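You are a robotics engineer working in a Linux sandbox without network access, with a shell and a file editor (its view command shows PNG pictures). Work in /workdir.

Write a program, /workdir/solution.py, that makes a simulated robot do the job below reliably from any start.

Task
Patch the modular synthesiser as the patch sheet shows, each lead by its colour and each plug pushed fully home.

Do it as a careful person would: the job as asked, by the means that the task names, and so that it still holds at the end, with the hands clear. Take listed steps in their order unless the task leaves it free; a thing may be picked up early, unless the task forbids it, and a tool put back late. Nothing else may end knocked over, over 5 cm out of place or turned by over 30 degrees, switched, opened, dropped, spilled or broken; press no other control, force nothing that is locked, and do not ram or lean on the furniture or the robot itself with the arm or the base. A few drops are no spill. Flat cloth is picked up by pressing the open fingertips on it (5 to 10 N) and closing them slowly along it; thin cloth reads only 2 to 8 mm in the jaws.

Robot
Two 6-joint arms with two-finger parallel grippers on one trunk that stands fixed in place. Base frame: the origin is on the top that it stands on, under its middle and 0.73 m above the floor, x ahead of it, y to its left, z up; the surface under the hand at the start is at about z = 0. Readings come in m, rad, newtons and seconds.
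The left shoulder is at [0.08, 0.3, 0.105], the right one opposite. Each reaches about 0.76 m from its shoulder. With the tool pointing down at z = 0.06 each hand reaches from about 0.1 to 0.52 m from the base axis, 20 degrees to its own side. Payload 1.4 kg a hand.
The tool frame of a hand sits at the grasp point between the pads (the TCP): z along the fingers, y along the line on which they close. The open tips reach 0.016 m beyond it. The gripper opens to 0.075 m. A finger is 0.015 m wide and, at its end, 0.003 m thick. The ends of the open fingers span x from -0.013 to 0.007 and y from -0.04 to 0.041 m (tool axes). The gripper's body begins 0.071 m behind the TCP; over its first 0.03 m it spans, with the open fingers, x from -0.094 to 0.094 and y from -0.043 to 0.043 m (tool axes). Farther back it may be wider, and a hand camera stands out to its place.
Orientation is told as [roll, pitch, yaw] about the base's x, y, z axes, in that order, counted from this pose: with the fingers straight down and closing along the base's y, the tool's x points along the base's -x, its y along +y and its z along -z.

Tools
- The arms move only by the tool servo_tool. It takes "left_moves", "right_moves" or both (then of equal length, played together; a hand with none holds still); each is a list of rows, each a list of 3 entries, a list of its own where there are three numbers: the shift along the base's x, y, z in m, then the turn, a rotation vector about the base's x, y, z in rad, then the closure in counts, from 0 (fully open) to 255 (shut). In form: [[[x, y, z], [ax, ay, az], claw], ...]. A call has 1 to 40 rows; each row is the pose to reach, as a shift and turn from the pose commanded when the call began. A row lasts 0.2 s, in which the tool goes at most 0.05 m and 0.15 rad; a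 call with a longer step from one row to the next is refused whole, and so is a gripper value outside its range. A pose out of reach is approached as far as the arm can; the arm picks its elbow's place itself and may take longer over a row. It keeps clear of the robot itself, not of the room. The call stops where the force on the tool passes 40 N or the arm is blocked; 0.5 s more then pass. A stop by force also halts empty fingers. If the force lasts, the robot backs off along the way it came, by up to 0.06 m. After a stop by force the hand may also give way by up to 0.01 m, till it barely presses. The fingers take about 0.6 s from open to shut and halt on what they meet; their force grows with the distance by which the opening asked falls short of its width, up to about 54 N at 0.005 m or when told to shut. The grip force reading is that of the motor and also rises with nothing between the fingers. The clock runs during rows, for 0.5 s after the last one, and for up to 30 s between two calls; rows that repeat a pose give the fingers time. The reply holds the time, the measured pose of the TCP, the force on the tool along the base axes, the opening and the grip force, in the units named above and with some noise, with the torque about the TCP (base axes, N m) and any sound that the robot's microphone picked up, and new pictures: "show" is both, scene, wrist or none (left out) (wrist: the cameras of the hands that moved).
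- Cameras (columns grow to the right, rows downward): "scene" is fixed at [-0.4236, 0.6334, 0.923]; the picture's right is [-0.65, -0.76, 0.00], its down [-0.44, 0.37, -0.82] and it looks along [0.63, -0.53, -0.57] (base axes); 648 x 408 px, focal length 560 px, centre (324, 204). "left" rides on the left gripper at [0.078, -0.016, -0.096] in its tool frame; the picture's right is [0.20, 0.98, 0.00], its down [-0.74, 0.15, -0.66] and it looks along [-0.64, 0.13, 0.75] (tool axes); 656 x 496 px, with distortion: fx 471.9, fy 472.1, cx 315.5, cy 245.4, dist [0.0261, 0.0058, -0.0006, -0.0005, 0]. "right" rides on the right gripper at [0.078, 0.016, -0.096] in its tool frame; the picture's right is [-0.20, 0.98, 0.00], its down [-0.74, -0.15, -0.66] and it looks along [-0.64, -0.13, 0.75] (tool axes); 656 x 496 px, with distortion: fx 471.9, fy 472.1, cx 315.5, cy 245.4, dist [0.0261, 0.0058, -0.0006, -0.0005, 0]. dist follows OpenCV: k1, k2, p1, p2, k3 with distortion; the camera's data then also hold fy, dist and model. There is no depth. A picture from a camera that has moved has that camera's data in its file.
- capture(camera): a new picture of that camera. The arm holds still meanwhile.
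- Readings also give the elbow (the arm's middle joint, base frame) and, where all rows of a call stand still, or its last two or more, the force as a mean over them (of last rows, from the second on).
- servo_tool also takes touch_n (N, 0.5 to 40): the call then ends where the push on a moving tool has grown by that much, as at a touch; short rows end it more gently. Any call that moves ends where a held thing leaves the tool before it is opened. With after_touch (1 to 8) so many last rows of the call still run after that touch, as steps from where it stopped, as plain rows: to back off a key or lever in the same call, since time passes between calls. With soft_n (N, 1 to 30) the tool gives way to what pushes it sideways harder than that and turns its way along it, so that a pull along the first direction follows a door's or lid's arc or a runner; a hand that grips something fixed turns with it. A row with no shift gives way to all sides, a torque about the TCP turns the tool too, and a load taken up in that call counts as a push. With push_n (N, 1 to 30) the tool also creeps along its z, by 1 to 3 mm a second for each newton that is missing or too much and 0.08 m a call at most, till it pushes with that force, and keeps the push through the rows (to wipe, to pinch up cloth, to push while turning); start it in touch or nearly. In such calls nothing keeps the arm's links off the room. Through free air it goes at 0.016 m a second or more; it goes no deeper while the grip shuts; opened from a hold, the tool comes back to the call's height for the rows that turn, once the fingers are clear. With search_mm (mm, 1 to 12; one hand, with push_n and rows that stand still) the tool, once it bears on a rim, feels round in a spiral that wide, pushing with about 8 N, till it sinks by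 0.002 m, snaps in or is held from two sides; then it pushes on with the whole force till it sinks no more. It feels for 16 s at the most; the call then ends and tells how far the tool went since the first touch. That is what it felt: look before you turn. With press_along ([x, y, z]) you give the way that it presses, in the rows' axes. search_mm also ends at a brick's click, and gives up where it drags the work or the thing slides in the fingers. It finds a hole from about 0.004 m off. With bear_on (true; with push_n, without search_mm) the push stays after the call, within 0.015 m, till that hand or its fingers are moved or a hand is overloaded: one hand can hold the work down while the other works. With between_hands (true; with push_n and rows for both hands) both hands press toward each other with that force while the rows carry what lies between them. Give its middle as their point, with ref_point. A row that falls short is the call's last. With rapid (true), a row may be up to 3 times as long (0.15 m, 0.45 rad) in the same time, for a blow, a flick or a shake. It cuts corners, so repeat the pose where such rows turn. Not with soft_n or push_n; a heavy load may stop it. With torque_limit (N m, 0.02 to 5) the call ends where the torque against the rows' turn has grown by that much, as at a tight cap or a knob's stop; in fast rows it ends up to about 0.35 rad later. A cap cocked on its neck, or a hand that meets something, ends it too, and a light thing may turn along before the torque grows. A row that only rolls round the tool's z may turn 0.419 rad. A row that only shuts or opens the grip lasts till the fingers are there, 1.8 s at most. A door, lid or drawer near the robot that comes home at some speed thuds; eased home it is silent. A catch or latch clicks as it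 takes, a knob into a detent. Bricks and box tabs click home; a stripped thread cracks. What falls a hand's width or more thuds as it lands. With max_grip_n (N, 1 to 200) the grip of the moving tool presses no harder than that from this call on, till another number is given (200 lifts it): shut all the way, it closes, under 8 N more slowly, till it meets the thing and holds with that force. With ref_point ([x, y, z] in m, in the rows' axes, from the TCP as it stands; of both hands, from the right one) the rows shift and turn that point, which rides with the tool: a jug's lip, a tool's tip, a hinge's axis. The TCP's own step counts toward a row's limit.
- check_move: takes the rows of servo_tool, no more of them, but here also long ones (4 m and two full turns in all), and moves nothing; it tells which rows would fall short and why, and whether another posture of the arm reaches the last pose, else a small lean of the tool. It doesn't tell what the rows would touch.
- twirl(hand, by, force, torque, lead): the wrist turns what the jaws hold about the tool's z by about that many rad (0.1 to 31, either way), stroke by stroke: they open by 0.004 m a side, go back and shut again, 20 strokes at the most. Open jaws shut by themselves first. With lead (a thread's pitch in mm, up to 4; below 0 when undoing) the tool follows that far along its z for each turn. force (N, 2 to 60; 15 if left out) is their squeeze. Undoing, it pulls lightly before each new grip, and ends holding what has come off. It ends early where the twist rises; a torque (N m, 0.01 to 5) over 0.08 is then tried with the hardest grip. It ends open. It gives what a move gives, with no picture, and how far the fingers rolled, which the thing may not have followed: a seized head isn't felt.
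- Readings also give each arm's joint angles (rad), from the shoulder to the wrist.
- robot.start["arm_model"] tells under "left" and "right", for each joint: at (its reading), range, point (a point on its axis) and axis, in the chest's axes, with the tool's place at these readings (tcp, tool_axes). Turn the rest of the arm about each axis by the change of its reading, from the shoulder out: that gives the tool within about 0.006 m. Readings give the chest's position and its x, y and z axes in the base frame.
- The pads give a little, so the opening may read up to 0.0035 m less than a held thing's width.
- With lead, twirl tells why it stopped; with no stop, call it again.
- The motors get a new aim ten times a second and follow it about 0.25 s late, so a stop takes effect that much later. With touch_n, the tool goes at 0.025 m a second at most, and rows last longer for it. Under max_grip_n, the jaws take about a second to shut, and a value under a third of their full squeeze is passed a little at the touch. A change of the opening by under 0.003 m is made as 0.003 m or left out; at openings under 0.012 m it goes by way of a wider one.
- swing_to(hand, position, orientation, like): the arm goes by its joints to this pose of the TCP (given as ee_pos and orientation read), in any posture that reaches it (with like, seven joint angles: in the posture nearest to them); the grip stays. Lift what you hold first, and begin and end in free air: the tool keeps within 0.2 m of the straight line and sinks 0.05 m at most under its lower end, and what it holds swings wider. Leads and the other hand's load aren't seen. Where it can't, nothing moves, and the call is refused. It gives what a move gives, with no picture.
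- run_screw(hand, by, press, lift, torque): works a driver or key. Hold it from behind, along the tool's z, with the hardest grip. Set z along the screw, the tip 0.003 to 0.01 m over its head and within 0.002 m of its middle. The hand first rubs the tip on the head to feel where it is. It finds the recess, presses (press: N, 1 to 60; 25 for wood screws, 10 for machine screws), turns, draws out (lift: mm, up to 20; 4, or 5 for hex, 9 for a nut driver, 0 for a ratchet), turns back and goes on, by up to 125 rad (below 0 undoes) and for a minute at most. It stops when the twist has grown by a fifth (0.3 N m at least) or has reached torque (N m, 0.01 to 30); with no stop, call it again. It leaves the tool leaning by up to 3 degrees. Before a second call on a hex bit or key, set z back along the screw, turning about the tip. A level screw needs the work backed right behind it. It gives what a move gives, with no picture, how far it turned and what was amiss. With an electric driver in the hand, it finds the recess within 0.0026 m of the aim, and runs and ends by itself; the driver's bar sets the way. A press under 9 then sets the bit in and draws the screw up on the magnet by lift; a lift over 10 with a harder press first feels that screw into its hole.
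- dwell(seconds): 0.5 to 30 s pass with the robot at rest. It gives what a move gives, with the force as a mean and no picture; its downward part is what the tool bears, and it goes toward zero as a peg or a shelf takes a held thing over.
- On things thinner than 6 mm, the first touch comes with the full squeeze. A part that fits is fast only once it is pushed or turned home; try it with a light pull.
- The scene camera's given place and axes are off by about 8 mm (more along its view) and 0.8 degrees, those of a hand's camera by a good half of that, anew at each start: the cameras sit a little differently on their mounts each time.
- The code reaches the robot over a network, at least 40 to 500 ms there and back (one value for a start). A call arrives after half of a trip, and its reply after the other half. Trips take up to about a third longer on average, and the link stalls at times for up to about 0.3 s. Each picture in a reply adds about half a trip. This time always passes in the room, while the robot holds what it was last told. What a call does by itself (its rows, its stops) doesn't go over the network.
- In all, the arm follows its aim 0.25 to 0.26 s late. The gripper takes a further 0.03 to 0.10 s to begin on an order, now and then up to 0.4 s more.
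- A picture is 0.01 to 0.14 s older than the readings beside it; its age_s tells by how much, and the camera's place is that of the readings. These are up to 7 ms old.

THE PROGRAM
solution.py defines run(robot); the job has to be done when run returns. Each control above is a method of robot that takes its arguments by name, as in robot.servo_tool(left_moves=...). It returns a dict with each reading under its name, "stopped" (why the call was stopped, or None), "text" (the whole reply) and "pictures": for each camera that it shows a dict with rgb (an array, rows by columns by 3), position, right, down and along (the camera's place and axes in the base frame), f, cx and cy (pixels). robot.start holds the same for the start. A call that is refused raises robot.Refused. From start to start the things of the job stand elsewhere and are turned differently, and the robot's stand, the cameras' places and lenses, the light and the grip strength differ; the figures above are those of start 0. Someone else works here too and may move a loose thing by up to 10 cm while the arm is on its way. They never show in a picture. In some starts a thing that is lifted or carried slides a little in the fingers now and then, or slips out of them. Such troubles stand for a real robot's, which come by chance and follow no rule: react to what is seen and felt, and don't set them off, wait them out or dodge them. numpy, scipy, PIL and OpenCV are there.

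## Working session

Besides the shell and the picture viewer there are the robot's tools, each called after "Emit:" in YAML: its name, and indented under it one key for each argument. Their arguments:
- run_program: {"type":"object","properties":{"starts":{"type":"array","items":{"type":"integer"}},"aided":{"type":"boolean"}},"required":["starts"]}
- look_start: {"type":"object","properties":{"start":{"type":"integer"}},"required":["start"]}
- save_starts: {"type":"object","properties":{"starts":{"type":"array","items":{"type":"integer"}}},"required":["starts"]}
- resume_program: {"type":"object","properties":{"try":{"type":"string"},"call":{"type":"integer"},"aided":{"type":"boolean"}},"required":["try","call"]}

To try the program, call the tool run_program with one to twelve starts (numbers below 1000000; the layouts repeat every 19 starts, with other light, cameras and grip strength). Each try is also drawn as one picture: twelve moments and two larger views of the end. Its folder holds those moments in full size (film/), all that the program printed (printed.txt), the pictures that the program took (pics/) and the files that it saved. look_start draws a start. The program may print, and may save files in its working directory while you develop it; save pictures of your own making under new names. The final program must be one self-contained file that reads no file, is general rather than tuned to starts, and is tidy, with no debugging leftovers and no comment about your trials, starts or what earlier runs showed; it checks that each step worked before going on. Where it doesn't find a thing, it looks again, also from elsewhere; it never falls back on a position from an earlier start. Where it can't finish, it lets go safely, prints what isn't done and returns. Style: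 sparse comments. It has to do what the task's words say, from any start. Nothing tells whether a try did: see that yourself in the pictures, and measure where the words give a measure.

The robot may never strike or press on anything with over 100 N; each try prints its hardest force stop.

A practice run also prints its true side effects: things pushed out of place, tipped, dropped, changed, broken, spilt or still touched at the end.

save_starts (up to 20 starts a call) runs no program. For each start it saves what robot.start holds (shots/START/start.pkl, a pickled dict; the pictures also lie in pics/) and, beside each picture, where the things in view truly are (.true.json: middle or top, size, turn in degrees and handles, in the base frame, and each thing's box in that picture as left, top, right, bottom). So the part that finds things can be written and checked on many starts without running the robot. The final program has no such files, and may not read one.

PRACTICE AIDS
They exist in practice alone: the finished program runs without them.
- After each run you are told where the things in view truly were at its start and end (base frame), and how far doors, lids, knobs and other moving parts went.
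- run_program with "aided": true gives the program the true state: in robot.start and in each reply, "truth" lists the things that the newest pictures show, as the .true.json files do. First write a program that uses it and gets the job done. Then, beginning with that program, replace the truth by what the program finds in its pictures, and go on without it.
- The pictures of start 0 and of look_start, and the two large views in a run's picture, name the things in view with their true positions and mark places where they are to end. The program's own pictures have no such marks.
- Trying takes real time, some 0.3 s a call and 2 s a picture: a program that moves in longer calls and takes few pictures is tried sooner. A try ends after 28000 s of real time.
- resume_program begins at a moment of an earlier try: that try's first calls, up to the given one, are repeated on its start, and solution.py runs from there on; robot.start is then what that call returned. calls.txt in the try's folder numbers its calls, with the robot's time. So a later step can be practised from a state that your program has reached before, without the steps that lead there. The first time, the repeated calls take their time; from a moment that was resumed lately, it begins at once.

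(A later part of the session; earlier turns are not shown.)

```bash
cd /workdir; cat src/b_vision.py
```

```text
def disc(size):
    return cv2.getStructuringElement(cv2.MORPH_ELLIPSE, (size, size))


class View:
    """A picture, with the camera's place p and axes R in the base frame."""

    def __init__(self, picture, p, R, gains, fingers=()):
        self.p, self.R = p, R
        self.rgb = picture["rgb"].astype(np.float32) * np.float32(gains)
        self.f = picture["f"]
        self.K = np.array([[self.f, 0, picture["cx"]], [0, picture.get("fy", self.f), picture["cy"]], [0, 0, 1.0]])
        self.dist = np.array(picture.get("dist", np.zeros(5)), float)
        self.smooth = cv2.GaussianBlur(self.rgb, (0, 0), 0.7)
        self.grey = self.smooth.mean(2)
        self.hsv = cv2.cvtColor(self.smooth / 255, cv2.COLOR_RGB2HSV)
        self.hand = np.zeros(self.grey.shape, np.uint8)
        for corners in fingers:
            cv2.fillConvexPoly(self.hand, cv2.convexHull(self.pixels(corners).round().astype(np.int32)), 1)
        self.hand = cv2.dilate(self.hand, disc(5))

    def rays(self, uv):
        flat = cv2.undistortPoints(np.asarray(uv, float).reshape(-1, 1, 2), self.K, self.dist).reshape(-1, 2)
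        return np.c_[flat, np.ones(len(flat))] @ self.R.T

    def on_plane(self, uv, point, normal=UP):
        rays = self.rays(uv)
        return self.p + rays * ((point - self.p) @ normal / np.minimum(rays @ normal, -1e-3))[:, None]

    def depth(self, points):
        return (points - self.p) @ self.R[:, 2]

    def lens(self, local):
        z = np.maximum(local[..., 2], 1e-3)
        x, y = local[..., 0] / z, local[..., 1] / z
        k1, k2, p1, p2, k3 = self.dist
        r = np.minimum(x * x + y * y, 4)
        gain = 1 + r * (k1 + r * (k2 + r * k3))
        u = x * gain + 2 * p1 * x * y + p2 * (r + 2 * x * x)
        v = y * gain + p1 * (r + 2 * y * y) + 2 * p2 * x * y
        return np.stack([u * self.K[0, 0] + self.K[0, 2], v * self.K[1, 1] + self.K[1, 2]], -1)

    def pixels(self, points):
        return self.lens((points - self.p) @ self.R)

    def inside(self, uv, border=0):
        rows, columns = self.grey.shape
        return ((uv >= border) & (uv <= np.array([columns, rows]) - 1 - border)).all(-1)

    def sees(self, points, border=5):
        uv = self.pixels(points)
        return (self.depth(points) > 0.03) & self.inside(uv, border) & (sample(self.hand, uv) < 0.5)

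    def mask(self, colour, dimmest=0.1):
        low, high, saturation = COLOURS[colour]
        hue = (self.hsv[..., 0] - low) % 360
        return ((hue < high - low) & (self.hsv[..., 1] > saturation) & (self.hsv[..., 2] > dimmest)).astype(np.uint8)

    def dark(self):
        return ((self.grey < 85) & (self.smooth.max(2) - self.smooth.min(2) < 22)).astype(np.uint8)


def sample(image, uv):
    flat = np.clip(uv, -9, 9999).astype(np.float32).reshape(1, -1, 2)
    values = cv2.remap(image.astype(np.float32, copy=False), flat[..., 0], flat[..., 1], cv2.INTER_LINEAR)
    return values.reshape(np.shape(uv)[:-1] + image.shape[2:])


def find_fingertip(dark, near):
    """The end of the dark finger that comes into the picture from below."""
    u, v = np.round(near).astype(int)
    window = cv2.morphologyEx(dark[v - 50:v + 70, u - 70:u + 70], cv2.MORPH_OPEN, np.ones((3, 3), np.uint8))
    labels = cv2.connectedComponents(window)[1]
    bottom = labels[-1][labels[-1] > 0]
    if not len(bottom):
        return None
    finger = labels == np.bincount(bottom).argmax()
    widths = finger.sum(1)
    top = np.argmax(widths > 0)
    if not 0 < top < 100 or not 7 < widths[top + 4] < 20 or not 15 < widths[top + 15] < 36:
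        return None
    columns = np.nonzero(finger[top + 1:top + 5])[1]
    return np.array([u - 70 + columns.mean(), v - 50 + top + 0.5 - min(widths[top] / 7, 1)])


def find_rings(view):
    """Grey rings round a dark hole on a light ground: column, row and width in pixels."""
    ground = cv2.morphologyEx(cv2.GaussianBlur(view.grey, (0, 0), 1.2), cv2.MORPH_CLOSE, np.ones((71, 71), np.uint8))
    shade = view.grey / np.maximum(ground, 1)
    turns = np.linspace(0, 2 * np.pi, 32, endpoint=False)
    radii = np.linspace(0, 1.4, 29)
    rings = []
    for threshold in (0.8, 0.72, 0.62):
        for outline in cv2.findContours((shade < threshold).astype(np.uint8), cv2.RETR_LIST, cv2.CHAIN_APPROX_NONE)[0]:
            if not 16 < len(outline) < 260:
                continue
            centre, (a, b), slant = cv2.fitEllipse(outline)
            if min(a, b) < max(3.5, 0.18 * max(a, b)) or abs(cv2.contourArea(outline) / (np.pi * a * b / 4) - 1) > 0.12:
                continue
            if any(norm(np.subtract(centre, ring[:2])) < ring[2] / 2 for ring in rings):
                continue
            spokes = np.c_[(a / 2 + 0.4) * np.cos(turns), (b / 2 + 0.4) * np.sin(turns)] @ yawed(rad(slant))[:2, :2].T
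            profile = sample(shade, centre + spokes[:, None] * radii[:, None])
            core, band, outer = profile[:, :4].mean(), np.median(profile[:, 14:17]), np.median(profile[:, 25:])
            if core > band - 0.08 or band > outer - 0.15 or profile[:, 15].std() > 0.08 or profile[:, 25].std() > 0.09:
                continue
            edge = radii[16] + 0.05 * (np.clip((outer - profile[:, 16:26]) / (outer - band), 0, 1).sum(1) - 0.5)
            centre, size, _ = cv2.fitEllipse((centre + spokes * edge[:, None]).astype(np.float32))
            rings.append((*centre, max(size)))
    return np.array(rings).reshape(-1, 3)


def refine_pose(view, points, uv, R, t):
    turn, shift = cv2.solvePnPRefineLM(np.ascontiguousarray(points), np.ascontiguousarray(uv), view.K, view.dist,
                                       rotvec(R).reshape(3, 1), t.reshape(3, 1).copy())
    return rot(turn.ravel()), shift.ravel()


def grid_matches(view, uv, origin, axes, scale=1.0, slack=1.2):
    """Ways to lay the jacks' pattern over marks that lie near a plane, fullest first: (jacks, marks, place, axes)."""
    if len(uv) < 4:
        return []
    spots = (view.on_plane(uv, origin, axes[:, 2]) - origin) @ axes @ [1, 1j, 0]
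    pattern = JACKS * scale
    grid = pattern @ [1, 1j, 0]
    guesses = {}
    for a in spots:
        for turn in np.r_[(spots - a) / (1j * COLUMN), (spots - a) / ROW] / scale:
            if 0.7 < abs(turn) < 1.4 and abs(np.angle(turn)) < 0.75:
                for node in grid:
                    gaps = abs((a + (grid - node) * turn)[:, None] - spots)
                    hit = np.nonzero(gaps.min(1) < 0.011)[0]
                    if len(hit) >= 4:
                        guesses[tuple(hit), tuple(gaps.argmin(1)[hit])] = a - node * turn, np.angle(turn)
    found = {}
    for (hit, seen), (centre, yaw) in sorted(guesses.items(), key=lambda guess: -len(guess[0][0]))[:60]:
        R, t = view.R.T @ axes @ yawed(yaw), view.R.T @ (origin + axes @ [centre.real, centre.imag, 0] - view.p)
        for tolerance in (6, 2 * slack, slack):
            R, t = refine_pose(view, pattern[list(hit)], uv[list(seen)], R, t)
            gaps = norm(view.lens(pattern @ R.T + t)[:, None] - uv, axis=2)
            hit = np.nonzero(gaps.min(1) < tolerance)[0]
            seen = gaps.argmin(1)[hit]
            if len(hit) < 4:
                break
        if len(hit) >= 4 and (view.R @ R)[:, 2] @ axes[:, 2] > 0.97:
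            found[tuple(hit), tuple(seen)] = hit, seen, view.p + view.R @ t, view.R @ R
    return sorted(found.values(), key=lambda match: -len(match[0]))


def panel_rings(view):
    rings = find_rings(view)
    if not len(rings):
        return rings[:, :2]
    depths = view.depth(view.on_plane(rings[:, :2], PANEL_Z * UP))
    return rings[abs(rings[:, 2] * depths / view.f / 0.012 - 1) < 0.35, :2]


def read_sheet(view, origin, axes):
    """The jacks of each colour and the drawing's place and axes, if all of the drawing is in view."""
    size = 0.017 * view.f / view.depth(origin)
    marks, colours = list(find_rings(view)[:, :2]), {}
    for colour in COLOURS:
        dots = cv2.morphologyEx(view.mask(colour), cv2.MORPH_OPEN, disc(int(0.4 * size) | 1))
        for middle in cv2.connectedComponentsWithStats(dots)[3][1:]:
            colours[len(marks)] = colour
            marks.append(middle)
    matches = grid_matches(view, np.array(marks), origin, axes, SHEET_SCALE, slack=2.5)
    if not matches or (len(matches) > 1 and len(matches[1][0]) == len(matches[0][0])):
        return None
    jacks, seen, p, R = matches[0]
    patch = {}
    for jack, mark in zip(jacks, seen):
        if mark in colours:
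            patch.setdefault(colours[mark], []).append(int(jack))
    nodes = SHEET_SCALE * JACKS @ R.T + p
    dotted = sum(sample(view.mask(colour), view.pixels(nodes)) > 0.5 for colour in COLOURS).sum()
    if view.sees(nodes).all() and patch and dotted == 2 * len(patch) and all(len(pair) == 2 for pair in patch.values()):
        return patch, p, R
    return None


def local_mean(image, where, sigma):
    weight = where.astype(np.float32)
    total = cv2.GaussianBlur(image * weight[..., None], (0, 0), sigma)
    return total / (cv2.GaussianBlur(weight, (0, 0), sigma)[..., None] + 1e-6)


class Outline:
    """How far each pixel is covered by one colour, to fit plugs to."""

    def __init__(self, view, colour, dimmest=0.1):
        self.view = view
        self.mask = cv2.morphologyEx(view.mask(colour, dimmest), cv2.MORPH_OPEN, np.ones((2, 2), np.uint8), anchor=(0, 0))
        self.mask = cv2.morphologyEx(view.mask(colour, dimmest) & cv2.dilate(self.mask, disc(5)), cv2.MORPH_CLOSE, disc(5))
        core, outside = cv2.erode(self.mask, disc(3)), cv2.dilate(self.mask, disc(7)) == 0
        behind = local_mean(view.rgb, outside, 2.0)
        span = local_mean(view.rgb, core, 2.0) - behind
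        self.cover = np.clip(((view.smooth - behind) * span).sum(2) / ((span * span).sum(2) + 1), 0, 1)
        self.cover[outside] = 0
        self.cover[cv2.erode(core, disc(3)) > 0] = 1
        self.known = cv2.dilate(view.hand & (self.mask == 0), disc(5)) == 0

    def distance(self, uv, centre, axis):
        """How far outside a plug's silhouette these pixels lie."""
        across = unit(np.cross(axis, self.view.p - centre))
        turns = np.linspace(0, 2 * np.pi, 24, endpoint=False)
        circle = np.outer(np.cos(turns), across) + np.outer(np.sin(turns), np.cross(axis, across))
        rims = self.view.pixels(np.array([[centre + at * axis + r * circle for at, r in part] for part in PLUG]))
        nearest = np.inf
        for rim in rims.reshape(len(PLUG), -1, 2):
            hull = rim[cv2.convexHull(rim.astype(np.float32), returnPoints=False).ravel()]
            normals = (np.roll(hull, -1, axis=0) - hull)[:, ::-1] * [1, -1]
            normals /= norm(normals, axis=1, keepdims=True) + 1e-12
            nearest = np.minimum(nearest, (uv @ normals.T - (hull * normals).sum(1)).max(1))
        return nearest

    def band(self, centre, axis, reach, step):
        """The pixels near a plug's outline, their distance from it, and which of them can be seen."""
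        ends = self.view.pixels(np.array([centre + 0.013 * axis, centre - 0.026 * axis]))
        extra = 1.3 * BODY_R * self.view.f / self.view.depth(centre) + reach
        low, high = np.clip([ends.min(0) - extra, ends.max(0) + extra], -100, 800).astype(int)
        uv = np.mgrid[low[0]:high[0] + 1:step, low[1]:high[1] + 1:step].reshape(2, -1).T
        uv = uv[((uv - ends[1]) @ (ends[0] - ends[1]) > 0) | (norm(uv - ends.mean(0), axis=1) < extra)]
        distance = self.distance(uv, centre, axis)
        uv, distance = uv[abs(distance) < reach], distance[abs(distance) < reach]
        seen = self.view.inside(uv)
        seen[seen] = self.known[uv[seen, 1], uv[seen, 0]]
        return uv, distance, seen

    def fit(self, pose_of, x, prior, blurs=(0.2, 0.12, 0.06, 0.03, 0.0)):
        """The parameters x whose plug, as pose_of gives it, fits the colour's edges best."""
        x = np.array(x, float)
        for blur in blurs:
            centre, axis = pose_of(x)
            if not 0.06 < self.view.depth(centre) < 0.8:
                break
            soft = max(blur * 2 * BODY_R * self.view.f / self.view.depth(centre), 0.7)
            step = max(1, int(soft))
            uv, _, seen = self.band(centre, axis, 3 * soft + 1, step)
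            uv = uv[seen]
            if len(uv) < 20:
                break
            cover = self.cover[uv[:, 1], uv[:, 0]]

            def residuals(y):
                model = 0.5 - 0.5 * np.tanh(self.distance(uv, *pose_of(y)) / (2 * soft))
                return np.r_[(model - cover) * step * 1.2 / np.sqrt(soft), prior(y)]

            for _ in range(3):
                r = residuals(x)
                J = np.array([(residuals(x + 1e-6 * e) - r) / 1e-6 for e in np.eye(len(x))]).T
                change = np.linalg.lstsq(J, -r, rcond=None)[0]
                x = next((x + k * change for k in (0.8, 0.3) if norm(residuals(x + k * change)) < norm(r)), x)
        return x

    def judge(self, centre, axis):
        """The share of a plug's outline that is in view, and the share of that which doesn't fit."""
        if not 0.06 < self.view.depth(centre) < 0.8:
            return 0.0, 1.0
        slack = max(0.0004 * self.view.f / self.view.depth(centre), 0.8)
        uv, distance, seen = self.band(centre, axis, 3.5 * slack, 1)
        clear = seen & (abs(distance) > slack)
        if clear.sum() < 20:
            return 0.0, 1.0
        return seen.mean(), np.mean((self.cover[uv[clear, 1], uv[clear, 0]] > 0.5) != (distance[clear] < 0))

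    def plugs(self):
        """The plugs in view, as (centre, axis toward the pin), and the places of what may be more of them."""
        view = self.view
        rows, columns = np.nonzero(self.mask)
        if not len(rows):
            return [], []
        uv = np.c_[columns, rows]
        thickness = cv2.distanceTransform(self.mask, cv2.DIST_L2, 5)[rows, columns]
        depths = np.minimum(view.depth(view.on_plane(uv, BODY_R * UP)), 0.5)
        core = np.zeros_like(self.mask)
        core[rows, columns] = thickness * depths / view.f > 0.0043
        count, labels = cv2.connectedComponents(core)
        plugs, hints = [], []
        for label in range(1, count):
            part = labels[rows, columns] == label
            widest = thickness[part].max()
            part &= thickness > 0.75 * widest
            if part.sum() < 10:
                continue
            ray = view.rays(uv[part].mean(0))[0]
            middle = view.p + ray * min(BODY_R * view.f / widest, depths[part].mean())
            if middle[2] > 0.12 or view.depth(middle) > 0.48:
                continue
            spread = np.cov(view.on_plane(uv[part], middle)[:, :2].T)
            plug = self.best_plug(middle, heading(np.linalg.eigh(spread)[1][:, 1]))
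            if plug is None:
                hints.append(middle)
            elif all(norm(plug[0] - other[0]) > 0.008 for other in plugs):
                plugs.append(plug)
        return plugs, hints

    def best_plug(self, middle, azimuth):
        def pose_of(x):
            return x[:3], direction(x[3], x[4])

        fits = []
        for rise in (0.0, -0.8):
            for way in (0, np.pi):
                guess = np.r_[middle, azimuth + way, rise]
                plug = pose_of(self.fit(pose_of, guess, lambda x: (x - guess) / [0.02, 0.02, 0.008, 1, 0.1 - 0.3 * rise]))
                seen, wrong = self.judge(*plug)
                if seen > 0.75 and -0.02 < plug[0][2] < 0.12:
                    fits.append((wrong, plug))
            if fits and min(fit[0] for fit in fits) < 0.025:
                break
        wrong, plug = min(fits, key=lambda fit: fit[0], default=(1, None))
        return plug if wrong < 0.1 else None


def in_hand(x):
    """A held plug's centre and axis in the tool's frame, from its place, its slant and its skew."""
    return x[:3], np.array([np.sin(x[3]) * np.cos(x[4]), np.sin(x[4]), np.cos(x[3]) * np.cos(x[4])])


def find_pin_end(view, centre, axis):
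    """The pixel where a plug's pin ends, if it stands out from what is behind it."""
    across = unit(np.cross(axis, view.p - centre))
    along = PIN_END + np.arange(-32, 33) * 0.00025
    line = centre + np.outer(along, axis)
    strips = [sample(view.smooth, view.pixels(line + across * offset)) for offset in (-0.003, -0.0005, 0.0005, 0.003)]
    pin = (strips[1] + strips[2]) / 2
    contrast = np.minimum(norm(pin - strips[0], axis=1), norm(pin - strips[3], axis=1))
    drop = np.convolve(contrast, np.r_[-np.ones(8), 0, np.ones(8)] / 8, "valid")
    end = drop.argmax() + 8
    before, after = contrast[end - 8:end - 2].mean(), contrast[end + 3:end + 9].mean()
    return view.pixels(line[end]) if before > max(18, 3 * after) and 8 < end < len(along) - 9 else None
```

```bash
cd /workdir; cat src/c_arm.py; cat src/d_scene.py
```

```text
class Arm:
    """One arm. Poses are true ones: the readings corrected by the joint offsets found at the start."""

    def __init__(self, robot, name, readings):
        self.robot, self.name, self.readings = robot, name, readings
        self.side = 1 if name == "left" else -1
        self.chain = Chain(readings["arm_model"][name], np.array(readings["chest position"]))
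        self.base = level(self.chain.points[0])
        self.offsets = USUAL_OFFSETS
        self.gains = np.ones(3)
        self.claw = 0
        self.sounds = ""
        picture = readings["pictures"][name]
        p, R = self.aim = self.read_pose()
        axes = np.c_[picture["right"], picture["down"], picture["along"]]
        self.eye, self.eye_axes = R.T @ (picture["position"] - p), Rotation.from_matrix(R.T @ axes).as_matrix()

    def read(self, what):
        return np.array(self.readings[f"{self.name}_{what}"])

    def read_pose(self):
        return self.read("ee_pos"), Rotation.from_euler("xyz", self.read("orientation")).as_matrix() @ TOOL_DOWN

    def read_joints(self):
        q = self.read("joint angles")[JOINTS]
        at, axes_at, points, axes = self.chain.forward(q)
        p, R = self.read_pose()
        J = np.vstack([np.cross(axes, at - points).T, 0.2 * axes.T])
        return q + np.linalg.solve(J.T @ J + 1e-3 * np.eye(6), J.T @ np.r_[p - at, 0.2 * rotvec(R @ axes_at.T)])

    def joints(self):
        return self.read_joints() + self.offsets

    def aimed_joints(self):
        return self.chain.inverse(*self.aim, self.read_joints())[0] + self.offsets

    def pose(self, q=None):
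        return self.chain.forward(self.joints() if q is None else q)[:2]

    def nearest(self, p, R, near=None, margin=0.02, weight=0.2):
        return self.chain.inverse(np.asarray(p, float), R, near, self.offsets, margin, weight)

    def solve(self, p, R, margin=0.04):
        outward = heading(p - self.base)
        near = self.chain.home.copy()
        near[0], near[5] = -outward, wrapped(heading(R[:, 1]) - np.pi / 2 - outward)
        if abs(near[5]) > 2.7:
            return None
        q, miss = self.nearest(p, R, near, margin)
        return q if miss < 5e-4 else None

    def note(self, reply):
        self.readings.update(reply)
        self.sounds += str(reply.get("heard") or "")
        return reply

    def send(self, path, claw=None, **options):
        """Aim at these joint angles, one row each or more where the step is long. False if the arm was stopped."""
        self.claw = self.claw if claw is None else int(claw)
        aims = [self.aim]
        for q in path:
            (p0, R0), (p, R) = aims[-1], self.pose(np.clip(q - self.offsets, self.chain.low, self.chain.high))
            turn = rotvec(R @ R0.T)
            count = int(max(norm(p - p0) / 0.048, norm(turn) / 0.145)) + 1
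            aims += [(p0 + (p - p0) * k / count, rot(turn * k / count) @ R0) for k in range(1, count + 1)]
        for first in range(1, len(aims), 40):
            p0, R0 = self.aim
            rows = aims[first:first + 40]
            moves = [[(p - p0).tolist(), rotvec(R @ R0.T).tolist(), self.claw] for p, R in rows]
            if self.note(self.robot.servo_tool(**{f"{self.name}_moves": moves}, **options))["stopped"]:
                self.aim = self.read_pose()
                return False
            self.aim = rows[-1]
        return True

    def between(self, q0, q1, step=0.035):
        poses = [self.pose(q0 + (q1 - q0) * k / 4) for k in range(5)]
        steps = [max(norm(a[0] - b[0]) / step, norm(rotvec(a[1] @ b[1].T)) / 0.13) for a, b in zip(poses, poses[1:])]
        count = int(4 * max(steps)) + 1
        return [q0 + (q1 - q0) * k / count for k in range(1, count + 1)]

    def through(self, stations, step=0.035):
        stations = [self.aimed_joints(), *stations]
        return [q for a, b in zip(stations, stations[1:]) for q in self.between(a, b, step)]

    def shifted(self, q, shift, weight=0.2):
        p, R = self.pose(q)
        return self.nearest(p + shift, R, q, 0.01, weight)[0]

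    def nudge(self, shift, step=0.008):
        return self.send(self.through([self.shifted(self.aimed_joints(), shift)], step))

    def pushing(self, q, force, point):
        """The aim that makes the soft joints, standing at q, bear with this force on a point of the tool."""
        p, R, points, axes = self.chain.forward(q)
        return q + np.cross(axes, p + R @ point - points) @ force / STIFFNESS

    def grip(self, claw, **options):
        return self.send([self.aimed_joints()] * 2, claw, **options)

    def finger_sections(self, opening):
        return np.array([[[[x, way * (opening / 2 + y), z] for x, y in ((0.0065, 0), (0.0065, thick), (rear, 0.6 * thick), (rear, 0))]
                          for z, thick, rear in FINGER] for way in (1, -1)])

    def view(self, picture):
        p, R = self.pose()
        sections = self.finger_sections(self.read("opening"))
        solids = [finger[k:k + 2].reshape(-1, 3) for finger in sections for k in range(len(FINGER) - 1)]
        solids.append(np.array([[x, y, z] for x in (0.008, -0.094) for y in (-0.05, 0.05) for z in (-0.056, -0.09)]))
        return View(picture, p + R @ self.eye, R @ self.eye_axes, self.gains, [solid @ R.T + p for solid in solids])

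    def look(self):
        return self.view(self.note(self.robot.capture(camera=self.name))["pictures"][self.name])

    def spheres(self, q, opening):
        """Middles and radii of spheres that cover the hand and the arm, with some room to spare."""
        p, R, points, axes = self.chain.forward(q)
        sections = self.finger_sections(opening)
        shares = np.linspace(0, 1, 5)[:, None, None, None, None]
        fingers = (sections[:, :-1] * (1 - shares) + sections[:, 1:] * shares).reshape(-1, 3)
        plate = [[x, y, -0.075] for x in (0.004, -0.044, -0.09) for y in (-0.04, 0.04)]
        hand = np.vstack([fingers, plate, [self.eye, [0.03, 0, -0.11], [-0.044, 0, -0.115], [-0.044, 0, -0.165]]])
        links = [points[4] + 0.02 * axes[4], *np.linspace(points[3], points[2], 5), *np.linspace(points[2], self.base, 5)]
        radii = np.r_[0.001 + 0.09 * (0.016 - fingers[:, 2]), [0.012] * 6, 0.022, 0.015, 0.04, 0.04, [0.048] * 11]
        return np.vstack([hand @ R.T + p, links]), radii

    def find_eye(self, views):
        """Correct the camera's place on the hand by where it sees the open fingertips."""
        view = views[0]
        dark = (np.mean([v.dark() for v in views], axis=0) > 0.6).astype(np.uint8)
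        tips = np.array([TIP * [1, way, 1] + [0, way * self.read("opening") / 2, 0] for way in (1, -1)])
        seen = [find_fingertip(dark, uv) for uv in view.lens((tips - self.eye) @ self.eye_axes)]
        if any(uv is None for uv in seen):
            return False

        def residuals(x):
            uv = view.lens((tips - self.eye - x[:3]) @ self.eye_axes @ rot(x[3:]))
            return np.r_[(uv - seen).ravel() / 0.3, x[:3] / 0.01, x[3:] / 0.005]

        x = least_squares(residuals, np.zeros(6)).x
        self.eye, self.eye_axes = self.eye + x[:3], self.eye_axes @ rot(x[3:])
        return True

    def held_plug(self, view, colour, guess, with_pin=False):
        """How a plug of that colour sits in the fingers (see in_hand), or None."""
        if not 0.008 < self.read("opening") < 0.0138:
            return None
        p, R = self.pose()
        outline = Outline(view, colour, dimmest=0.04)
        usual = np.array([guess[0], 0, guess[2], guess[3], 0])

        def pose_of(x):
            centre, axis = in_hand(x)
            return p + R @ centre, R @ axis

        def prior(x):
            return (x - usual) / [0.004, 0.0004, 0.004, 0.15, 0.01]

        def pinned(x):
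            centre, axis = pose_of(x)
            return np.r_[prior(x), (view.pixels(centre + PIN_END * axis) - end) / 0.5]

        fits = []
        for shift in (0, 0.006, -0.006):
            x = outline.fit(pose_of, usual + shift * np.r_[in_hand(usual)[1], 0, 0], prior)
            seen, wrong = outline.judge(*pose_of(x))
            fits.append((wrong + (seen < 0.15), x))
            if fits[-1][0] < 0.04:
                break
        wrong, x = min(fits, key=lambda fit: fit[0])
        if wrong > 0.2:
            return None
        end = find_pin_end(view, *pose_of(x)) if with_pin else None
        return x if end is None else outline.fit(pose_of, x, pinned, blurs=(0.0, 0.0))


class Panel:
    """The synthesiser's place, and a map of the print on its face by which a hand's camera finds its own place."""

    CELL = 0.0005

    def __init__(self):
        self.p, self.R = np.array([0.28, 0.0, PANEL_Z]), np.eye(3)
        self.sightings = []
        x, y = np.mgrid[-0.082:0.05:self.CELL, -0.154:0.154:self.CELL]
        self.cells = np.dstack([x, y, 0 * x])
        self.print = np.ones(x.shape, np.float32)
        self.sharpness = np.zeros(x.shape, np.float32)

    def at(self, x, y, z=0.0):
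        return self.p + self.R @ [x, y, z]

    def local(self, points):
        return (points - self.p) @ self.R

    def jack(self, index):
        return self.at(*JACKS[index])

    def place(self, p, R):
        self.p, self.R = level(p) + PANEL_Z * UP, yawed(heading(R[:, 0]))

    def sight(self, arm, view, known):
        """Look for the jacks in a view, and note them if there is no doubt which is which."""
        uv = panel_rings(view)
        matches = grid_matches(view, uv, PANEL_Z * UP, np.eye(3))
        best = [match for match in matches if len(match[0]) == len(matches[0][0])]
        if not best:
            return False
        jacks, seen, p, R = min(best, key=lambda match: norm(match[2] - self.p))
        if not known:
            self.place(p, R)
        if not (len(jacks) >= 6 and norm(p - self.p) < 0.025 if known else len(jacks) >= 12 and len(best) == 1):
            return False
        self.sightings.append((arm, arm.read_joints(), view.lens, JACKS[jacks], uv[seen]))
        flat, _, sharpness = self.flatten(view, p, R)
        better = sharpness > self.sharpness
        self.print[better], self.sharpness[better] = flat[better], sharpness[better]
        return True

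    def calibrate(self, arms):
        """Find the arms' joint offsets together with the panel's place."""
        def residuals(x):
            errors = []
            for arm, q, lens, jacks, uv in self.sightings:
                p, R = arm.pose(q + (x[:6] if arm is arms[0] else x[6:12]))
                points = jacks @ yawed(x[14]).T + [x[12], x[13], PANEL_Z]
                errors.append((lens(((points - p) @ R - arm.eye) @ arm.eye_axes) - uv).ravel() / 4)
            return np.r_[np.concatenate(errors), (x[:12] - np.tile(USUAL_OFFSETS, 2)) / np.tile(OFFSET_SPREAD, 2)]

        x = least_squares(residuals, np.r_[arms[0].offsets, arms[1].offsets, self.p[:2], heading(self.R[:, 0])], loss="soft_l1").x
        arms[0].offsets, arms[1].offsets = x[:6], x[6:12]
        self.place(x[12:14], yawed(x[14]))

    def flatten(self, view, p, R):
        """The face as seen from above: its brightness, each cell's pixel, and pixels per mm (0 where it is hidden)."""
        points = self.cells @ R.T + p
        uv = np.clip(view.pixels(points), -99, 9999).astype(np.float32)
        coloured = (view.hsv[..., 1] > 0.3) & (view.smooth.max(2) - view.smooth.min(2) > 22)
        free = 1 - cv2.dilate(view.hand | coloured.astype(np.uint8), disc(5))
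        seen = (cv2.remap(free, uv, None, cv2.INTER_NEAREST) > 0) & (view.depth(points) > 0.03)
        grey = cv2.remap(view.grey, uv, None, cv2.INTER_LINEAR, borderMode=cv2.BORDER_REPLICATE)
        ground = cv2.blur(cv2.dilate(grey * seen, np.ones((31, 31), np.uint8)), (15, 15))
        flat = np.where(seen, np.minimum(grey / np.maximum(0.9 * ground, 1), 1), 1).astype(np.float32)
        return flat, uv, seen * 0.001 * view.f * abs((view.p - p) @ R[:, 2]) / ((points - view.p) ** 2).sum(2)

    def track(self, view):
        """The panel's place and axes as this view has them, or None."""
        corners = cv2.goodFeaturesToTrack(self.print, 400, 0.03, 9, blockSize=9).reshape(-1, 2).astype(int)

        def pose_of(x):
            turn = rot(x[3:])
            return view.p + turn @ (self.p - view.p) + x[:3], turn @ self.R

        x, half = np.zeros(6), 14
        for reach, scale in ((30, 3.0), (8, 1.0), (3, 0.5)):
            flat, uv, sharpness = self.flatten(view, *pose_of(x))
            pad = half + reach
            flat = np.pad(flat, pad, constant_values=1)
            printed = np.pad(np.where(sharpness > 0, self.print, np.float32(1)) if reach < 10 else self.print, half, constant_values=1)
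            usable = cv2.blur((sharpness > 0.45).astype(np.float32), (2 * half, 2 * half)) > 0.8
            points, pixels = [], []
            for column, row in corners[usable[corners[:, 1], corners[:, 0]]]:
                score = cv2.matchTemplate(flat[row:row + 2 * pad + 1, column:column + 2 * pad + 1],
                                          printed[row:row + 2 * half + 1, column:column + 2 * half + 1], cv2.TM_CCOEFF_NORMED)
                _, peak, _, (j, i) = cv2.minMaxLoc(score)
                if 0.65 < peak < 1 and 0 < min(i, j) and max(i, j) < 2 * reach:
                    fine = [(c - a) / (2 * (2 * b - a - c) + 1e-9) for a, b, c in (score[i, j - 1:j + 2], score[i - 1:i + 2, j])]
                    points.append(self.cells[row, column])
                    pixels.append(sample(uv, np.array([column + j - reach, row + i - reach]) + fine))
            if len(points) < 6:
                return None

            def errors(y):
                p, R = pose_of(y)
                return view.pixels(np.array(points) @ R.T + p) - pixels

            for width in (6 * scale, scale):
                x = least_squares(lambda y: np.r_[errors(y).ravel() / width, y[:3] / 0.006, y[3:] / 0.02], x,
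                                  loss="cauchy", x_scale=[1, 1, 1, 8, 8, 8]).x
            good = norm(errors(x), axis=1) < 3 * scale
        return pose_of(x) if good.sum() >= max(6, 0.4 * usable[corners[:, 1], corners[:, 0]].sum()) else None


def box_distance(points, middle, half):
    beyond = abs(points - middle) - half
    return norm(np.maximum(beyond, 0), axis=-1) + np.minimum(beyond.max(-1), 0)


class Room:
    """What the arms have to keep clear of, and ways through it."""

    def __init__(self, arms):
        self.arms = arms
        self.panel = Panel()
        self.sheet = None
        self.wall = 0.0
        self.seated = {}

    def sheet_pose(self):
        """The place and axes of the drawing on the patch sheet."""
        if self.sheet is None:
            return self.panel.at(0.22, 0, 0.1), self.panel.R @ rot([0, SHEET_LEAN - np.pi / 2, 0])
        return self.sheet

    def distance(self, points):
        local = self.panel.local(points)
        p, R = self.sheet_pose()
        page = (points - p) @ R
        behind = (points - p) @ unit(level(R[:, 0]))
        posts = [((0.063, (2.5 - column) * COLUMN, 0), (0.009, 0.009, 0.016)) for column in range(6)]
        posts += [(JACKS[jack], (0.006, 0.006, 0.04)) for jack in self.seated]
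        middles, halves = np.array(posts + [((0, 0, -0.03), (HALF_DEPTH, HALF_WIDTH, 0.03)),
                                            ((0, 0, -PANEL_Z), (HALF_DEPTH + 0.02, HALF_WIDTH + 0.02, 0.008))]).swapaxes(0, 1)
        return np.min([points[:, 2], box_distance(local[:, None], middles, halves).min(1),
                       np.max([page[:, 2], abs(page[:, 1]) - 0.21, points[:, 2] - 0.265, behind - 0.11], axis=0) - 0.008,
                       max(self.wall, 0.13) - behind,
                       np.hypot(np.maximum(points[:, 0] + 0.15 * points[:, 2], 0), points[:, 1]) - 0.05,
                       np.maximum(0.52 - abs(points[:, 1] - p[1]), 0.3 - points[:, 0])], axis=0)

    def clearance(self, arm, q, opening=0.012):
        middles, radii = arm.spheres(q, opening)
        other = self.arms[arm is self.arms[0]]
        others, sizes = (part[-21:] for part in other.spheres(other.read("joint angles")[JOINTS] + other.offsets, 0))
        apart = norm(middles[-21:, None] - others, axis=2) - radii[-21:, None] - sizes
        return min((self.distance(middles[:-2]) - radii[:-2]).min(), apart.min() - 0.01)

    def raised(self, arm, q, height):
        return arm.shifted(q, max(height - arm.pose(q)[0][2], 0) * UP, weight=0.02)

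    def travel(self, arm, goal, height=0.0, claw=None, step=0.035):
        """Go to these joint angles by a clear way, crossing over at that height or higher."""
        start, best = arm.aimed_joints(), None
        opening = max(arm.read("opening"), 0 if claw is None else MAX_OPENING * (1 - claw / 255))
        needed = min(0.008, self.clearance(arm, start, opening), self.clearance(arm, goal, opening)) - 0.001
        for top, inward in ((0, 0), (0.1, 0), (0.16, 0), (0.16, 0.06), (0.22, 0), (0.2, 0.12), (0.3, 0), (0.3, 0.15)):
            stations = [self.raised(arm, q, max(top, height)) for q in (start, goal)]
            middle = self.raised(arm, np.mean(stations, axis=0), max(top, height))
            if inward:
                middle = arm.shifted(middle, inward * unit(level(arm.base - arm.pose(middle)[0])), weight=0.02)
            path = arm.through([q for q in (stations[0], middle, stations[1]) if min(norm(q - start), norm(q - goal)) > 0.02] + [goal], step)
            room = min(self.clearance(arm, q, opening) for q in path)
            if best is None or room > best[0]:
                best = room, path
            if room >= needed:
                break
        return best[0] > needed - 0.012 and arm.send(best[1], claw)

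    def viewpoint(self, arm, target, distance, azimuth, slope, opening=0.0):
        """Joint angles from which the camera sees the target, if it can toward that azimuth and that far from straight down."""
        options = [((turn / 50) ** 2 + ((lean + 25 - np.degrees(slope)) / 22) ** 2 + 6 * np.log(zoom) ** 2, turn, lean, zoom)
                   for turn in range(-135, 136, 15) for lean in range(-10, 71, 10) for zoom in (0.8, 1, 1.25, 1.55)]
        for _, turn, lean, zoom in sorted(options):
            R = facing(azimuth + rad(turn), rad(lean))
            eye = target - zoom * distance * (R @ unit(arm.eye_axes @ [0, -0.28, 1]))
            p = eye - R @ arm.eye
            over_panel = box_distance(self.panel.local(p)[:2], 0, np.array([HALF_DEPTH, HALF_WIDTH])) < 0.05
            if p[2] < (0.06 if not over_panel else 0.17 if self.seated else 0.11) or norm(level(p - arm.base)) < 0.13:
                continue
            if self.distance(np.linspace(eye, target, 12)[:-2]).min() < 0:
                continue
            q = arm.solve(p, R)
            if q is not None and self.clearance(arm, q, opening) > 0.015:
                return q
        return None

    def look_at(self, arm, target, distance, azimuth, slope=rad(30), claw=255):
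        q = self.viewpoint(arm, target, distance, azimuth, slope, MAX_OPENING * (1 - claw / 255))
        if q is None or not self.travel(arm, q, self.crossing_height(arm, q), claw):
            return None
        return arm.look()

    def crossing_height(self, arm, goal):
        """How high the tool has to stay on its way there, for the leads on the panel."""
        way = self.panel.local(np.linspace(arm.pose()[0], arm.pose(goal)[0], 8))
        near = box_distance(way[:, :2], 0, np.array([HALF_DEPTH, HALF_WIDTH])).min() < 0.04
        return 0.06 if not near else 0.18 if self.seated else 0.11

    def park(self, arm):
        y = arm.side * max(0.33, arm.side * self.panel.p[1] + 0.38)
        q = arm.nearest([0.24, y, 0.16], facing(0, rad(10)))[0]
        return self.travel(arm, q, self.crossing_height(arm, q))
```

```bash
cd /workdir; cat dev/mk.sh; cat dev/dbg.py; cat dev/ld.py; cat dev/lm.py
```

```text
cd /workdir; cat src/a_geom.py src/b_vision.py src/c_arm.py dev/dbg.py "$@" > solution.py

import pickle, sys
np.set_printoptions(precision=4,suppress=True,linewidth=200)
LOG=[]
_look=Arm.look
def look(self,tag=None):
    v=_look(self)
    LOG.append(dict(tag=tag or sys._getframe(1).f_code.co_name,cam=self.name,vp=v.p,vR=v.R,gains=self.gains,pose=self.pose(),**{k:x for k,x in self.readings.items() if k!='arm_model'}))
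    return v
Arm.look=look
def scene(robot,tag=''):
    r=robot.capture(camera='scene'); LOG.append(dict(tag=tag,cam='scene',**r))
def dump(): pickle.dump(LOG,open('log.pkl','wb'))
def state(a,tag=''):
    p,R=a.pose(); print(f"[{len(LOG)}] {tag} t={a.readings['t']} p={(p*1000).round(1)} z={R[:,2].round(2)} F={a.read('contact_force')} open={a.read('opening')} gf={a.read('gripper_force')} {a.readings['stopped'] or ''}")
def truth(a,c,both=False):
    for t in a.readings.get('truth') or []:
        if t['name']==c+' patch plug' and (both or norm(np.array(t['centre'])-a.pose()[0])<0.05): print('      true',t['centre'],t['yaw'],t['tilt'],t['foot_top_z'])
MOV=[]
_send=Arm.send
def send(self,aims,claw=None,**o):
    a0=self.aim;r=_send(self,aims,claw,**o)
    MOV.append(dict(arm=self.name,aim0=a0,aims=aims,opt=o,n=len(LOG),q=self.read_joints(),off=self.offsets,**{k:x for k,x in r.items() if k!='pictures'}));return r
Arm.send=send
def dump(): pickle.dump(LOG,open('log.pkl','wb'));pickle.dump(MOV,open('mov.pkl','wb'))
def said(r): print('   ',[l for l in r['text'].split('\n') if not l.startswith(('left_','right_','chest','head','t:','left j','right j'))])
import glob as _g
for _f in sorted(_g.glob('/workdir/src/*.py')): exec(compile(open(_f).read(),_f,'exec'))
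import pickle,sys,time,glob,re;sys.path.insert(0,'/workdir/dev');from mont import mont
np.set_printoptions(precision=4,suppress=True,linewidth=200)
def rundir(r): return glob.glob(f'/workdir/runs/{r}')[0] if glob.glob(f'/workdir/runs/{r}') else glob.glob(f'/workdir/runs/{r}*')[0]
def load(r):
    L=pickle.load(open(rundir(r)+'/log.pkl','rb'))
    for l in L: l['dir']=rundir(r)
    return L
ST=pickle.load(open('/workdir/shots/9/start.pkl','rb'))
def pic(l):
    p=l['pictures'][l['cam']]
    if 'rgb' not in p: p=dict(p,rgb=cv2.imread(sorted(glob.glob(l['dir']+'/pics/*.png'),key=lambda f:int(re.findall(r'(\d+)_\w+.png',f)[0]))[l['k']-l['total']])[...,::-1].copy())
    return p
def armof(l):
    rd=dict(ST);rd['arm_model']=l.get('arm_model',rd['arm_model']);a=Arm(None,l['cam'],rd);rd.update(l);p,R=l['pose']
    q=a.read_joints();a.offsets=a.chain.inverse(p,R,q,0,-1)[0]-q;a.eye=R.T@(l['vp']-p);a.eye_axes=R.T@l['vR'];a.gains=l['gains'];return a
def vw(l): return armof(l).view(pic(l))
def bgr(l): return np.ascontiguousarray(pic(l)['rgb'][...,::-1])
def flip(im): return np.ascontiguousarray(im[::-1,::-1])
def draw_plug(im,o,ce,ax,col=(255,255,0)):
    uv,d,seen=o.band(ce,ax,0.5,1);ok=o.view.inside(uv)
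    im[uv[ok,1],uv[ok,0]]=(0,0,255);im[uv[seen,1],uv[seen,0]]=col
    cv2.circle(im,tuple(o.view.pixels(ce+PIN_END*ax).round().astype(int)),1,col,-1)
import sys,glob,pickle,numpy as np
sys.path.insert(0,'/workdir/dev');from mont import mont
L=pickle.load(open(glob.glob(f'/workdir/runs/{sys.argv[1]}*/log.pkl')[0],'rb'))
sel=sys.argv[2]
idx=[i for i,l in enumerate(L) if l.get('cam') and l['tag'].split(' ')[0] in sel.split(',')] if sel[0].isalpha() else [i for i in eval('np.r_['+sel+']') if i<len(L) and L[i].get('cam')]
cols=int(sys.argv[3]) if len(sys.argv)>3 else 4
mont([np.ascontiguousarray(L[i]['pictures'][L[i]['cam']]['rgb'][...,::-1] if L[i]['cam']=='scene' else L[i]['pictures'][L[i]['cam']]['rgb'][::-1,::-1,::-1]) for i in idx],'/workdir/pics/z.png',cols,min(656,1600//cols),[f"{i} {L[i]['cam']} {L[i]['tag']}" for i in idx])
```

```bash
cd /workdir; cat dev/e6.py; echo ------; cat dev/e5.py | head -120; ls runs/010_start9; cat runs/010_start9/printed.txt | tail -80
```

```text
def run(robot):
  try:
    (a,b),panel=quick(robot)
    print(robot.check_move(left_moves=[[[0,0,0],[0,0,0],0],[[0.3,0,0],[0,0,0],0]]))
    c=np.array([0.4139,0.2851,0.006]);ax=np.array([0.2455,-0.9694,0]);AL=rad(62);R=gripR(ax,AL);c=c-0.002*ax
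    a.go(c-R@GP+0.05*UP,R,claw=claw_for(0.03))
    a.line(c-R@GP+0.015*UP,R); a.line(c-R@GP-0.008*UP,R,step=0.004)
    a.grip(255,max_grip_n=3);a.grip(255); state(a,'grip')
    a.line(a.pose()[0]+0.06*UP);a.look()
    n=panel.R[:,1];W=panel.p+panel.R@[0.0,0.169,0.0];az=heading(n)-rad(10)
    def at(d,lean,z=0.0):
        R=facing(az,rad(lean));return W+n*d+z*UP-R@GP,R
    a.go(*at(0.05,10,0.02));a.line(*at(0.04,10));state(a,'pre');a.look();truth(a,'green')
    for d,lean in((-0.012,0),(-0.03,-8)):
        a.line(*at(d,lean),step=0.005);state(a,'push');a.look();truth(a,'green')
    a.line(*at(0.05,5,0.01));a.grip(255,max_grip_n=200);state(a,'back')
    x,g=held_plug(a.look(),'green',a.pose(),np.array([0,0,0.014,rad(15),0]),np.array([0.004,0.0005,0.004,0.2,0.01]));print(x,g.sum(1));truth(a,'green')
    ce,axt=in_hand(x);tip=ce+PIN_END*axt
    J=panel.p+panel.R@JACKS[SOCKETS.index((2,1))];R=facing(rad(60),x[3])
    a.line(a.pose()[0]+0.06*UP)
    a.line(J+0.025*UP-R@tip,R)
    for h in(0.012,0.006,None):
        t,Q=locate(panel,a.look());p,Ra=a.pose();T=t+Q@(p+Ra@tip);print('tip-J',(T-J)*1000);truth(a,'green')
        if h: a.line(a.aimed_pose()[0]+J+h*UP-T)
    r=a.send([a.aim]*3,push_n=20,search_mm=4,press_along=[0,0,-1]);state(a,'search');said(r);a.look();truth(a,'green')
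    for k in range(2):
        r=a.line(a.aimed_pose()[0]-0.02*UP,step=0.005);state(a,'press');said(r);a.look();truth(a,'green',k)
    scene(robot)
  finally: dump()
------
def run(robot):
  try:
    (a,b),panel=quick(robot)
    c=np.array([0.4139,0.2851,0.006]);ax=np.array([0.2455,-0.9694,0]);AL=rad(54);R=gripR(ax,AL);c=c-0.006*ax
    a.go(c-R@GP+0.05*UP,R,claw=claw_for(0.03))
    a.line(c-R@GP+0.015*UP,R); a.line(c-R@GP-0.006*UP,R,step=0.004,touch_n=6)
    a.grip(255,max_grip_n=200); state(a,'grip');truth(a,'green')
    a.line(a.pose()[0]+0.12*UP)
    x,g=held_plug(a.look(),'green',a.pose(),np.array([0,0,0.014,AL,0]),np.array([0.004,0.0005,0.003,0.02,0.01]));print(x,g.sum(1))
    ce,axt=in_hand(x);tip=ce+PIN_END*axt
    b.go((0.27,-0.07,0.13),facing(rad(60),rad(12)))
    J=panel.p+panel.R@JACKS[SOCKETS.index((2,1))];R=facing(rad(-30),AL)
    a.go(J+0.09*UP-R@tip,R)
    for trial,off in enumerate(((0,0,0),(0.0025,0,0))):
        sh=np.zeros(3)
        for h in(0.025,0.008,0.004):
            a.line(J+off+h*UP-R@tip-sh,R);t,Q=locate(panel,a.look());p,Ra=a.pose();T=p+Ra@tip;sh=t+Q@T-T;print('tip-J',(T+sh-J)*1000);truth(a,'green')
        b.look()
        r=a.send([(np.zeros(3),np.zeros(3),255)]*3,push_n=20,search_mm=4,press_along=[0,0,-1]);state(a,'search');print([l for l in r['text'].split('\n') if not l.startswith(('left_','right_','chest','head'))]);a.look();b.look();truth(a,'green')
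        if trial==0: a.line(a.pose()[0]+0.045*UP,step=0.006);state(a,'out');a.look();truth(a,'green')
    a.grip(claw_for(0.024));state(a,'open');a.look();truth(a,'green')
    p,R=a.pose();a.line(p-0.06*R[:,2]);a.go((0.2,0.1,0.17),facing(rad(-30),rad(8)));a.look();b.look();scene(robot);truth(a,'green',1)
  finally: dump()
calls.txt
film
film.png
log.pkl
mov.pkl
pics
printed.txt
solution.py
{'stopped': None, 'text': 'left hand would fall short: row 2 (row 2: joint 4 at its end (1 is at the shoulder); short by 0.242 m and 0.0 rad; no clear posture reaches the last pose from here)', 'left hand would fall short': 'row 2 (row 2: joint 4 at its end (1 is at the shoulder); short by 0.242 m and 0.0 rad; no clear posture reaches the last pose from here)', 'truth': [{'name': 'red patch lead', 'centre': [0.552, 0.393, 0.003], 'corners': [[0.566, 0.309, 0.006], [0.569, 0.453, 0.002], [0.537, 0.46, 0.002], [0.526, 0.324, 0.006]], 'top_z': 0.006}, {'name': 'red patch plug', 'centre': [0.518, 0.302, 0.006], 'size': [0.012, 0.012, 0.05], 'yaw': 159.0, 'tilt': 90, 'foot_top_z': [0.0, 0.012]}, {'name': 'red patch plug', 'centre': [0.557, 0.287, 0.006], 'size': [0.012, 0.012, 0.05], 'yaw': 159.0, 'tilt': 90, 'foot_top_z': [0.0, 0.012]}, {'name': 'yellow patch lead', 'centre': [0.597, -0.347, 0.003], 'corners': [[0.599, -0.413, 0.002], [0.638, -0.278, 0.006], [0.597, -0.267, 0.006], [0.568, -0.404, 0.002]], 'top_z': 0.006}, {'name': 'yellow patch plug', 'centre': [0.603, -0.245, 0.006], 'size': [0.012, 0.012, 0.05], 'yaw': 165.0, 'tilt': 90, 'foot_top_z': [0.0, 0.012]}, {'name': 'yellow patch plug', 'centre': [0.644, -0.256, 0.006], 'size': [0.012, 0.012, 0.05], 'yaw': 165.0, 'tilt': 90, 'foot_top_z': [0.0, 0.012]}, {'name': 'blue patch lead', 'centre': [0.524, -0.392, 0.003], 'corners': [[0.506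, -0.455, 0.002], [0.539, -0.456, 0.002], [0.544, -0.315, 0.006], [0.502, -0.315, 0.006]], 'top_z': 0.006}, {'name': 'blue patch plug', 'centre': [0.502, -0.292, 0.006], 'size': [0.012, 0.012, 0.05], 'yaw': -179.0, 'tilt': 90, 'foot_top_z': [0.0, 0.012]}, {'name': 'blue patch plug', 'centre': [0.544, -0.292, 0.006], 'size': [0.012, 0.012, 0.05], 'yaw': -179.0, 'tilt': 90, 'foot_top_z': [0.0, 0.012]}, {'name': 'green patch lead', 'centre': [0.424, 0.384, 0.003], 'corners': [[0.423, 0.304, 0.006], [0.464, 0.314, 0.006], [0.422, 0.452, 0.002], [0.394, 0.443, 0.002]], 'top_z': 0.006}, {'name': 'green patch plug', 'centre': [0.429, 0.282, 0.006], 'size': [0.012, 0.012, 0.05], 'yaw': -166.0, 'tilt': 90, 'foot_top_z': [0.0, 0.012]}, {'name': 'green patch plug', 'centre': [0.469, 0.292, 0.006], 'size': [0.012, 0.012, 0.05], 'yaw': -166.0, 'tilt': 90, 'foot_top_z': [0.0, 0.012]}, {'name': 'orange patch lead', 'centre': [0.418, -0.353, 0.003], 'corners': [[0.419, -0.418, 0.002], [0.46, -0.284, 0.006], [0.419, -0.273, 0.006], [0.388, -0.41, 0.002]], 'top_z': 0.006}, {'name': 'orange patch plug', 'centre': [0.426, -0.251, 0.006], 'size': [0.012, 0.012, 0.05], 'yaw': 164.0, 'tilt': 90, 'foot_top_z': [0.0, 0.012]}, {'name': 'orange patch plug', 'centre': [0.466, -0.262, 0.006], 'size': [0.012, 0.012, 0.05], 'yaw': 164.0, 'tilt': 90, 'foot_top_z': [0.0, 0.012]}, {'name': 'purple patch lead', 'centre': [0.6, 0.46, 0.003], 'corners': [[0.579, 0.383, 0.006], [0.62, 0.383, 0.006], [0.613, 0.521, 0.002], [0.584, 0.521, 0.001]], 'top_z': 0.006}], 'pictures': {}}
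[0] grip t=11.4 p=[413.1 290.   16.7] z=[ 0.12 -0.47 -0.88] F=[-1.9  0.7  4.9] open=0.0114 gf=7.1 
[1] pre t=16.3 p=[294.1 231.8  62.2] z=[ 0.03  0.16 -0.99] F=[-0.6  0.5  1.8] open=0.0114 gf=7.1 
      true [0.307, 0.232, 0.05] 172.0 52 [0.03, 0.07]
[2] push t=19.8 p=[290.1 204.1  57.3] z=[-0.01  0.09 -1.  ] F=[-2.3  7.   1.5] open=0.0118 gf=3.7 
      true [0.303, 0.21, 0.042] 179.0 28 [0.017, 0.068]
[3] push t=21.9 p=[290.1 202.7  57.1] z=[-0.03  0.04 -1.  ] F=[0.4 8.7 7. ] open=0.0118 gf=4.1 
      true [0.302, 0.21, 0.042] -178.0 28 [0.016, 0.067]
[4] back t=24.9 p=[292.3 244.1  66.8] z=[ 0.    0.08 -1.  ] F=[ 1.1 -1.3 -1. ] open=0.0106 gf=51.5 
[-0.0054 -0.      0.0153  0.4753  0.0045] [ 8  0 12  2]
      true [0.305, 0.247, 0.051] -179.0 25 [0.026, 0.077]
   rings 5 5 [ 0.5 -3.4 -0.5] [-0.1 -0.8 -0.5]
tip-J [ 0.6873 -2.8049 24.9491]
      true [0.296, 0.053, 0.102] 159.0 3 [0.076, 0.127]
   rings 5 5 [-0.4 -3.8 -0.9] [-0.  -0.9 -0.6]
tip-J [ 0.06   -2.0397 13.0908]
      true [0.296, 0.053, 0.09] 160.0 3 [0.064, 0.115]
   rings 5 5 [-0.9 -3.6 -2.2] [ 0.1 -1.2 -0.6]
tip-J [-0.8744  0.3981  3.385 ]
      true [0.295, 0.055, 0.081] 160.0 3 [0.055, 0.106]
[8] search t=50.7 p=[281.1  46.9  78.6] z=[ 0.22  0.39 -0.89] F=[-2.  -0.2 10.8] open=0.0106 gf=51.6 
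    ['left hand out of reach, approached as far as the arm can: row 3 (row 3: joint 6 at its end (1 is at the shoulder); short by 0.0 m and 0.0 rad)', 'the left tool went since the first touch: [0.0007, -0.0002, -0.0051]']
      true [0.297, 0.055, 0.067] 158.0 3 [0.042, 0.092]
[9] press t=52.9 p=[280.7  46.6  73.3] z=[ 0.24  0.39 -0.89] F=[-1.5 -4.  20.2] open=0.0106 gf=52.1 
    ['heard: snap']
      true [0.296, 0.055, 0.063] 158.0 2 [0.038, 0.088]
[10] press t=55.1 p=[279.3  48.3  69.9] z=[ 0.25  0.39 -0.89] F=[-5.4 -2.9 29. ] open=0.0106 gf=52.5 
    []
      true [0.296, 0.055, 0.063] 157.0 2 [0.037, 0.088]
      true [0.384, 0.26, 0.009] -38.0 72 [-0.005, 0.023]
```

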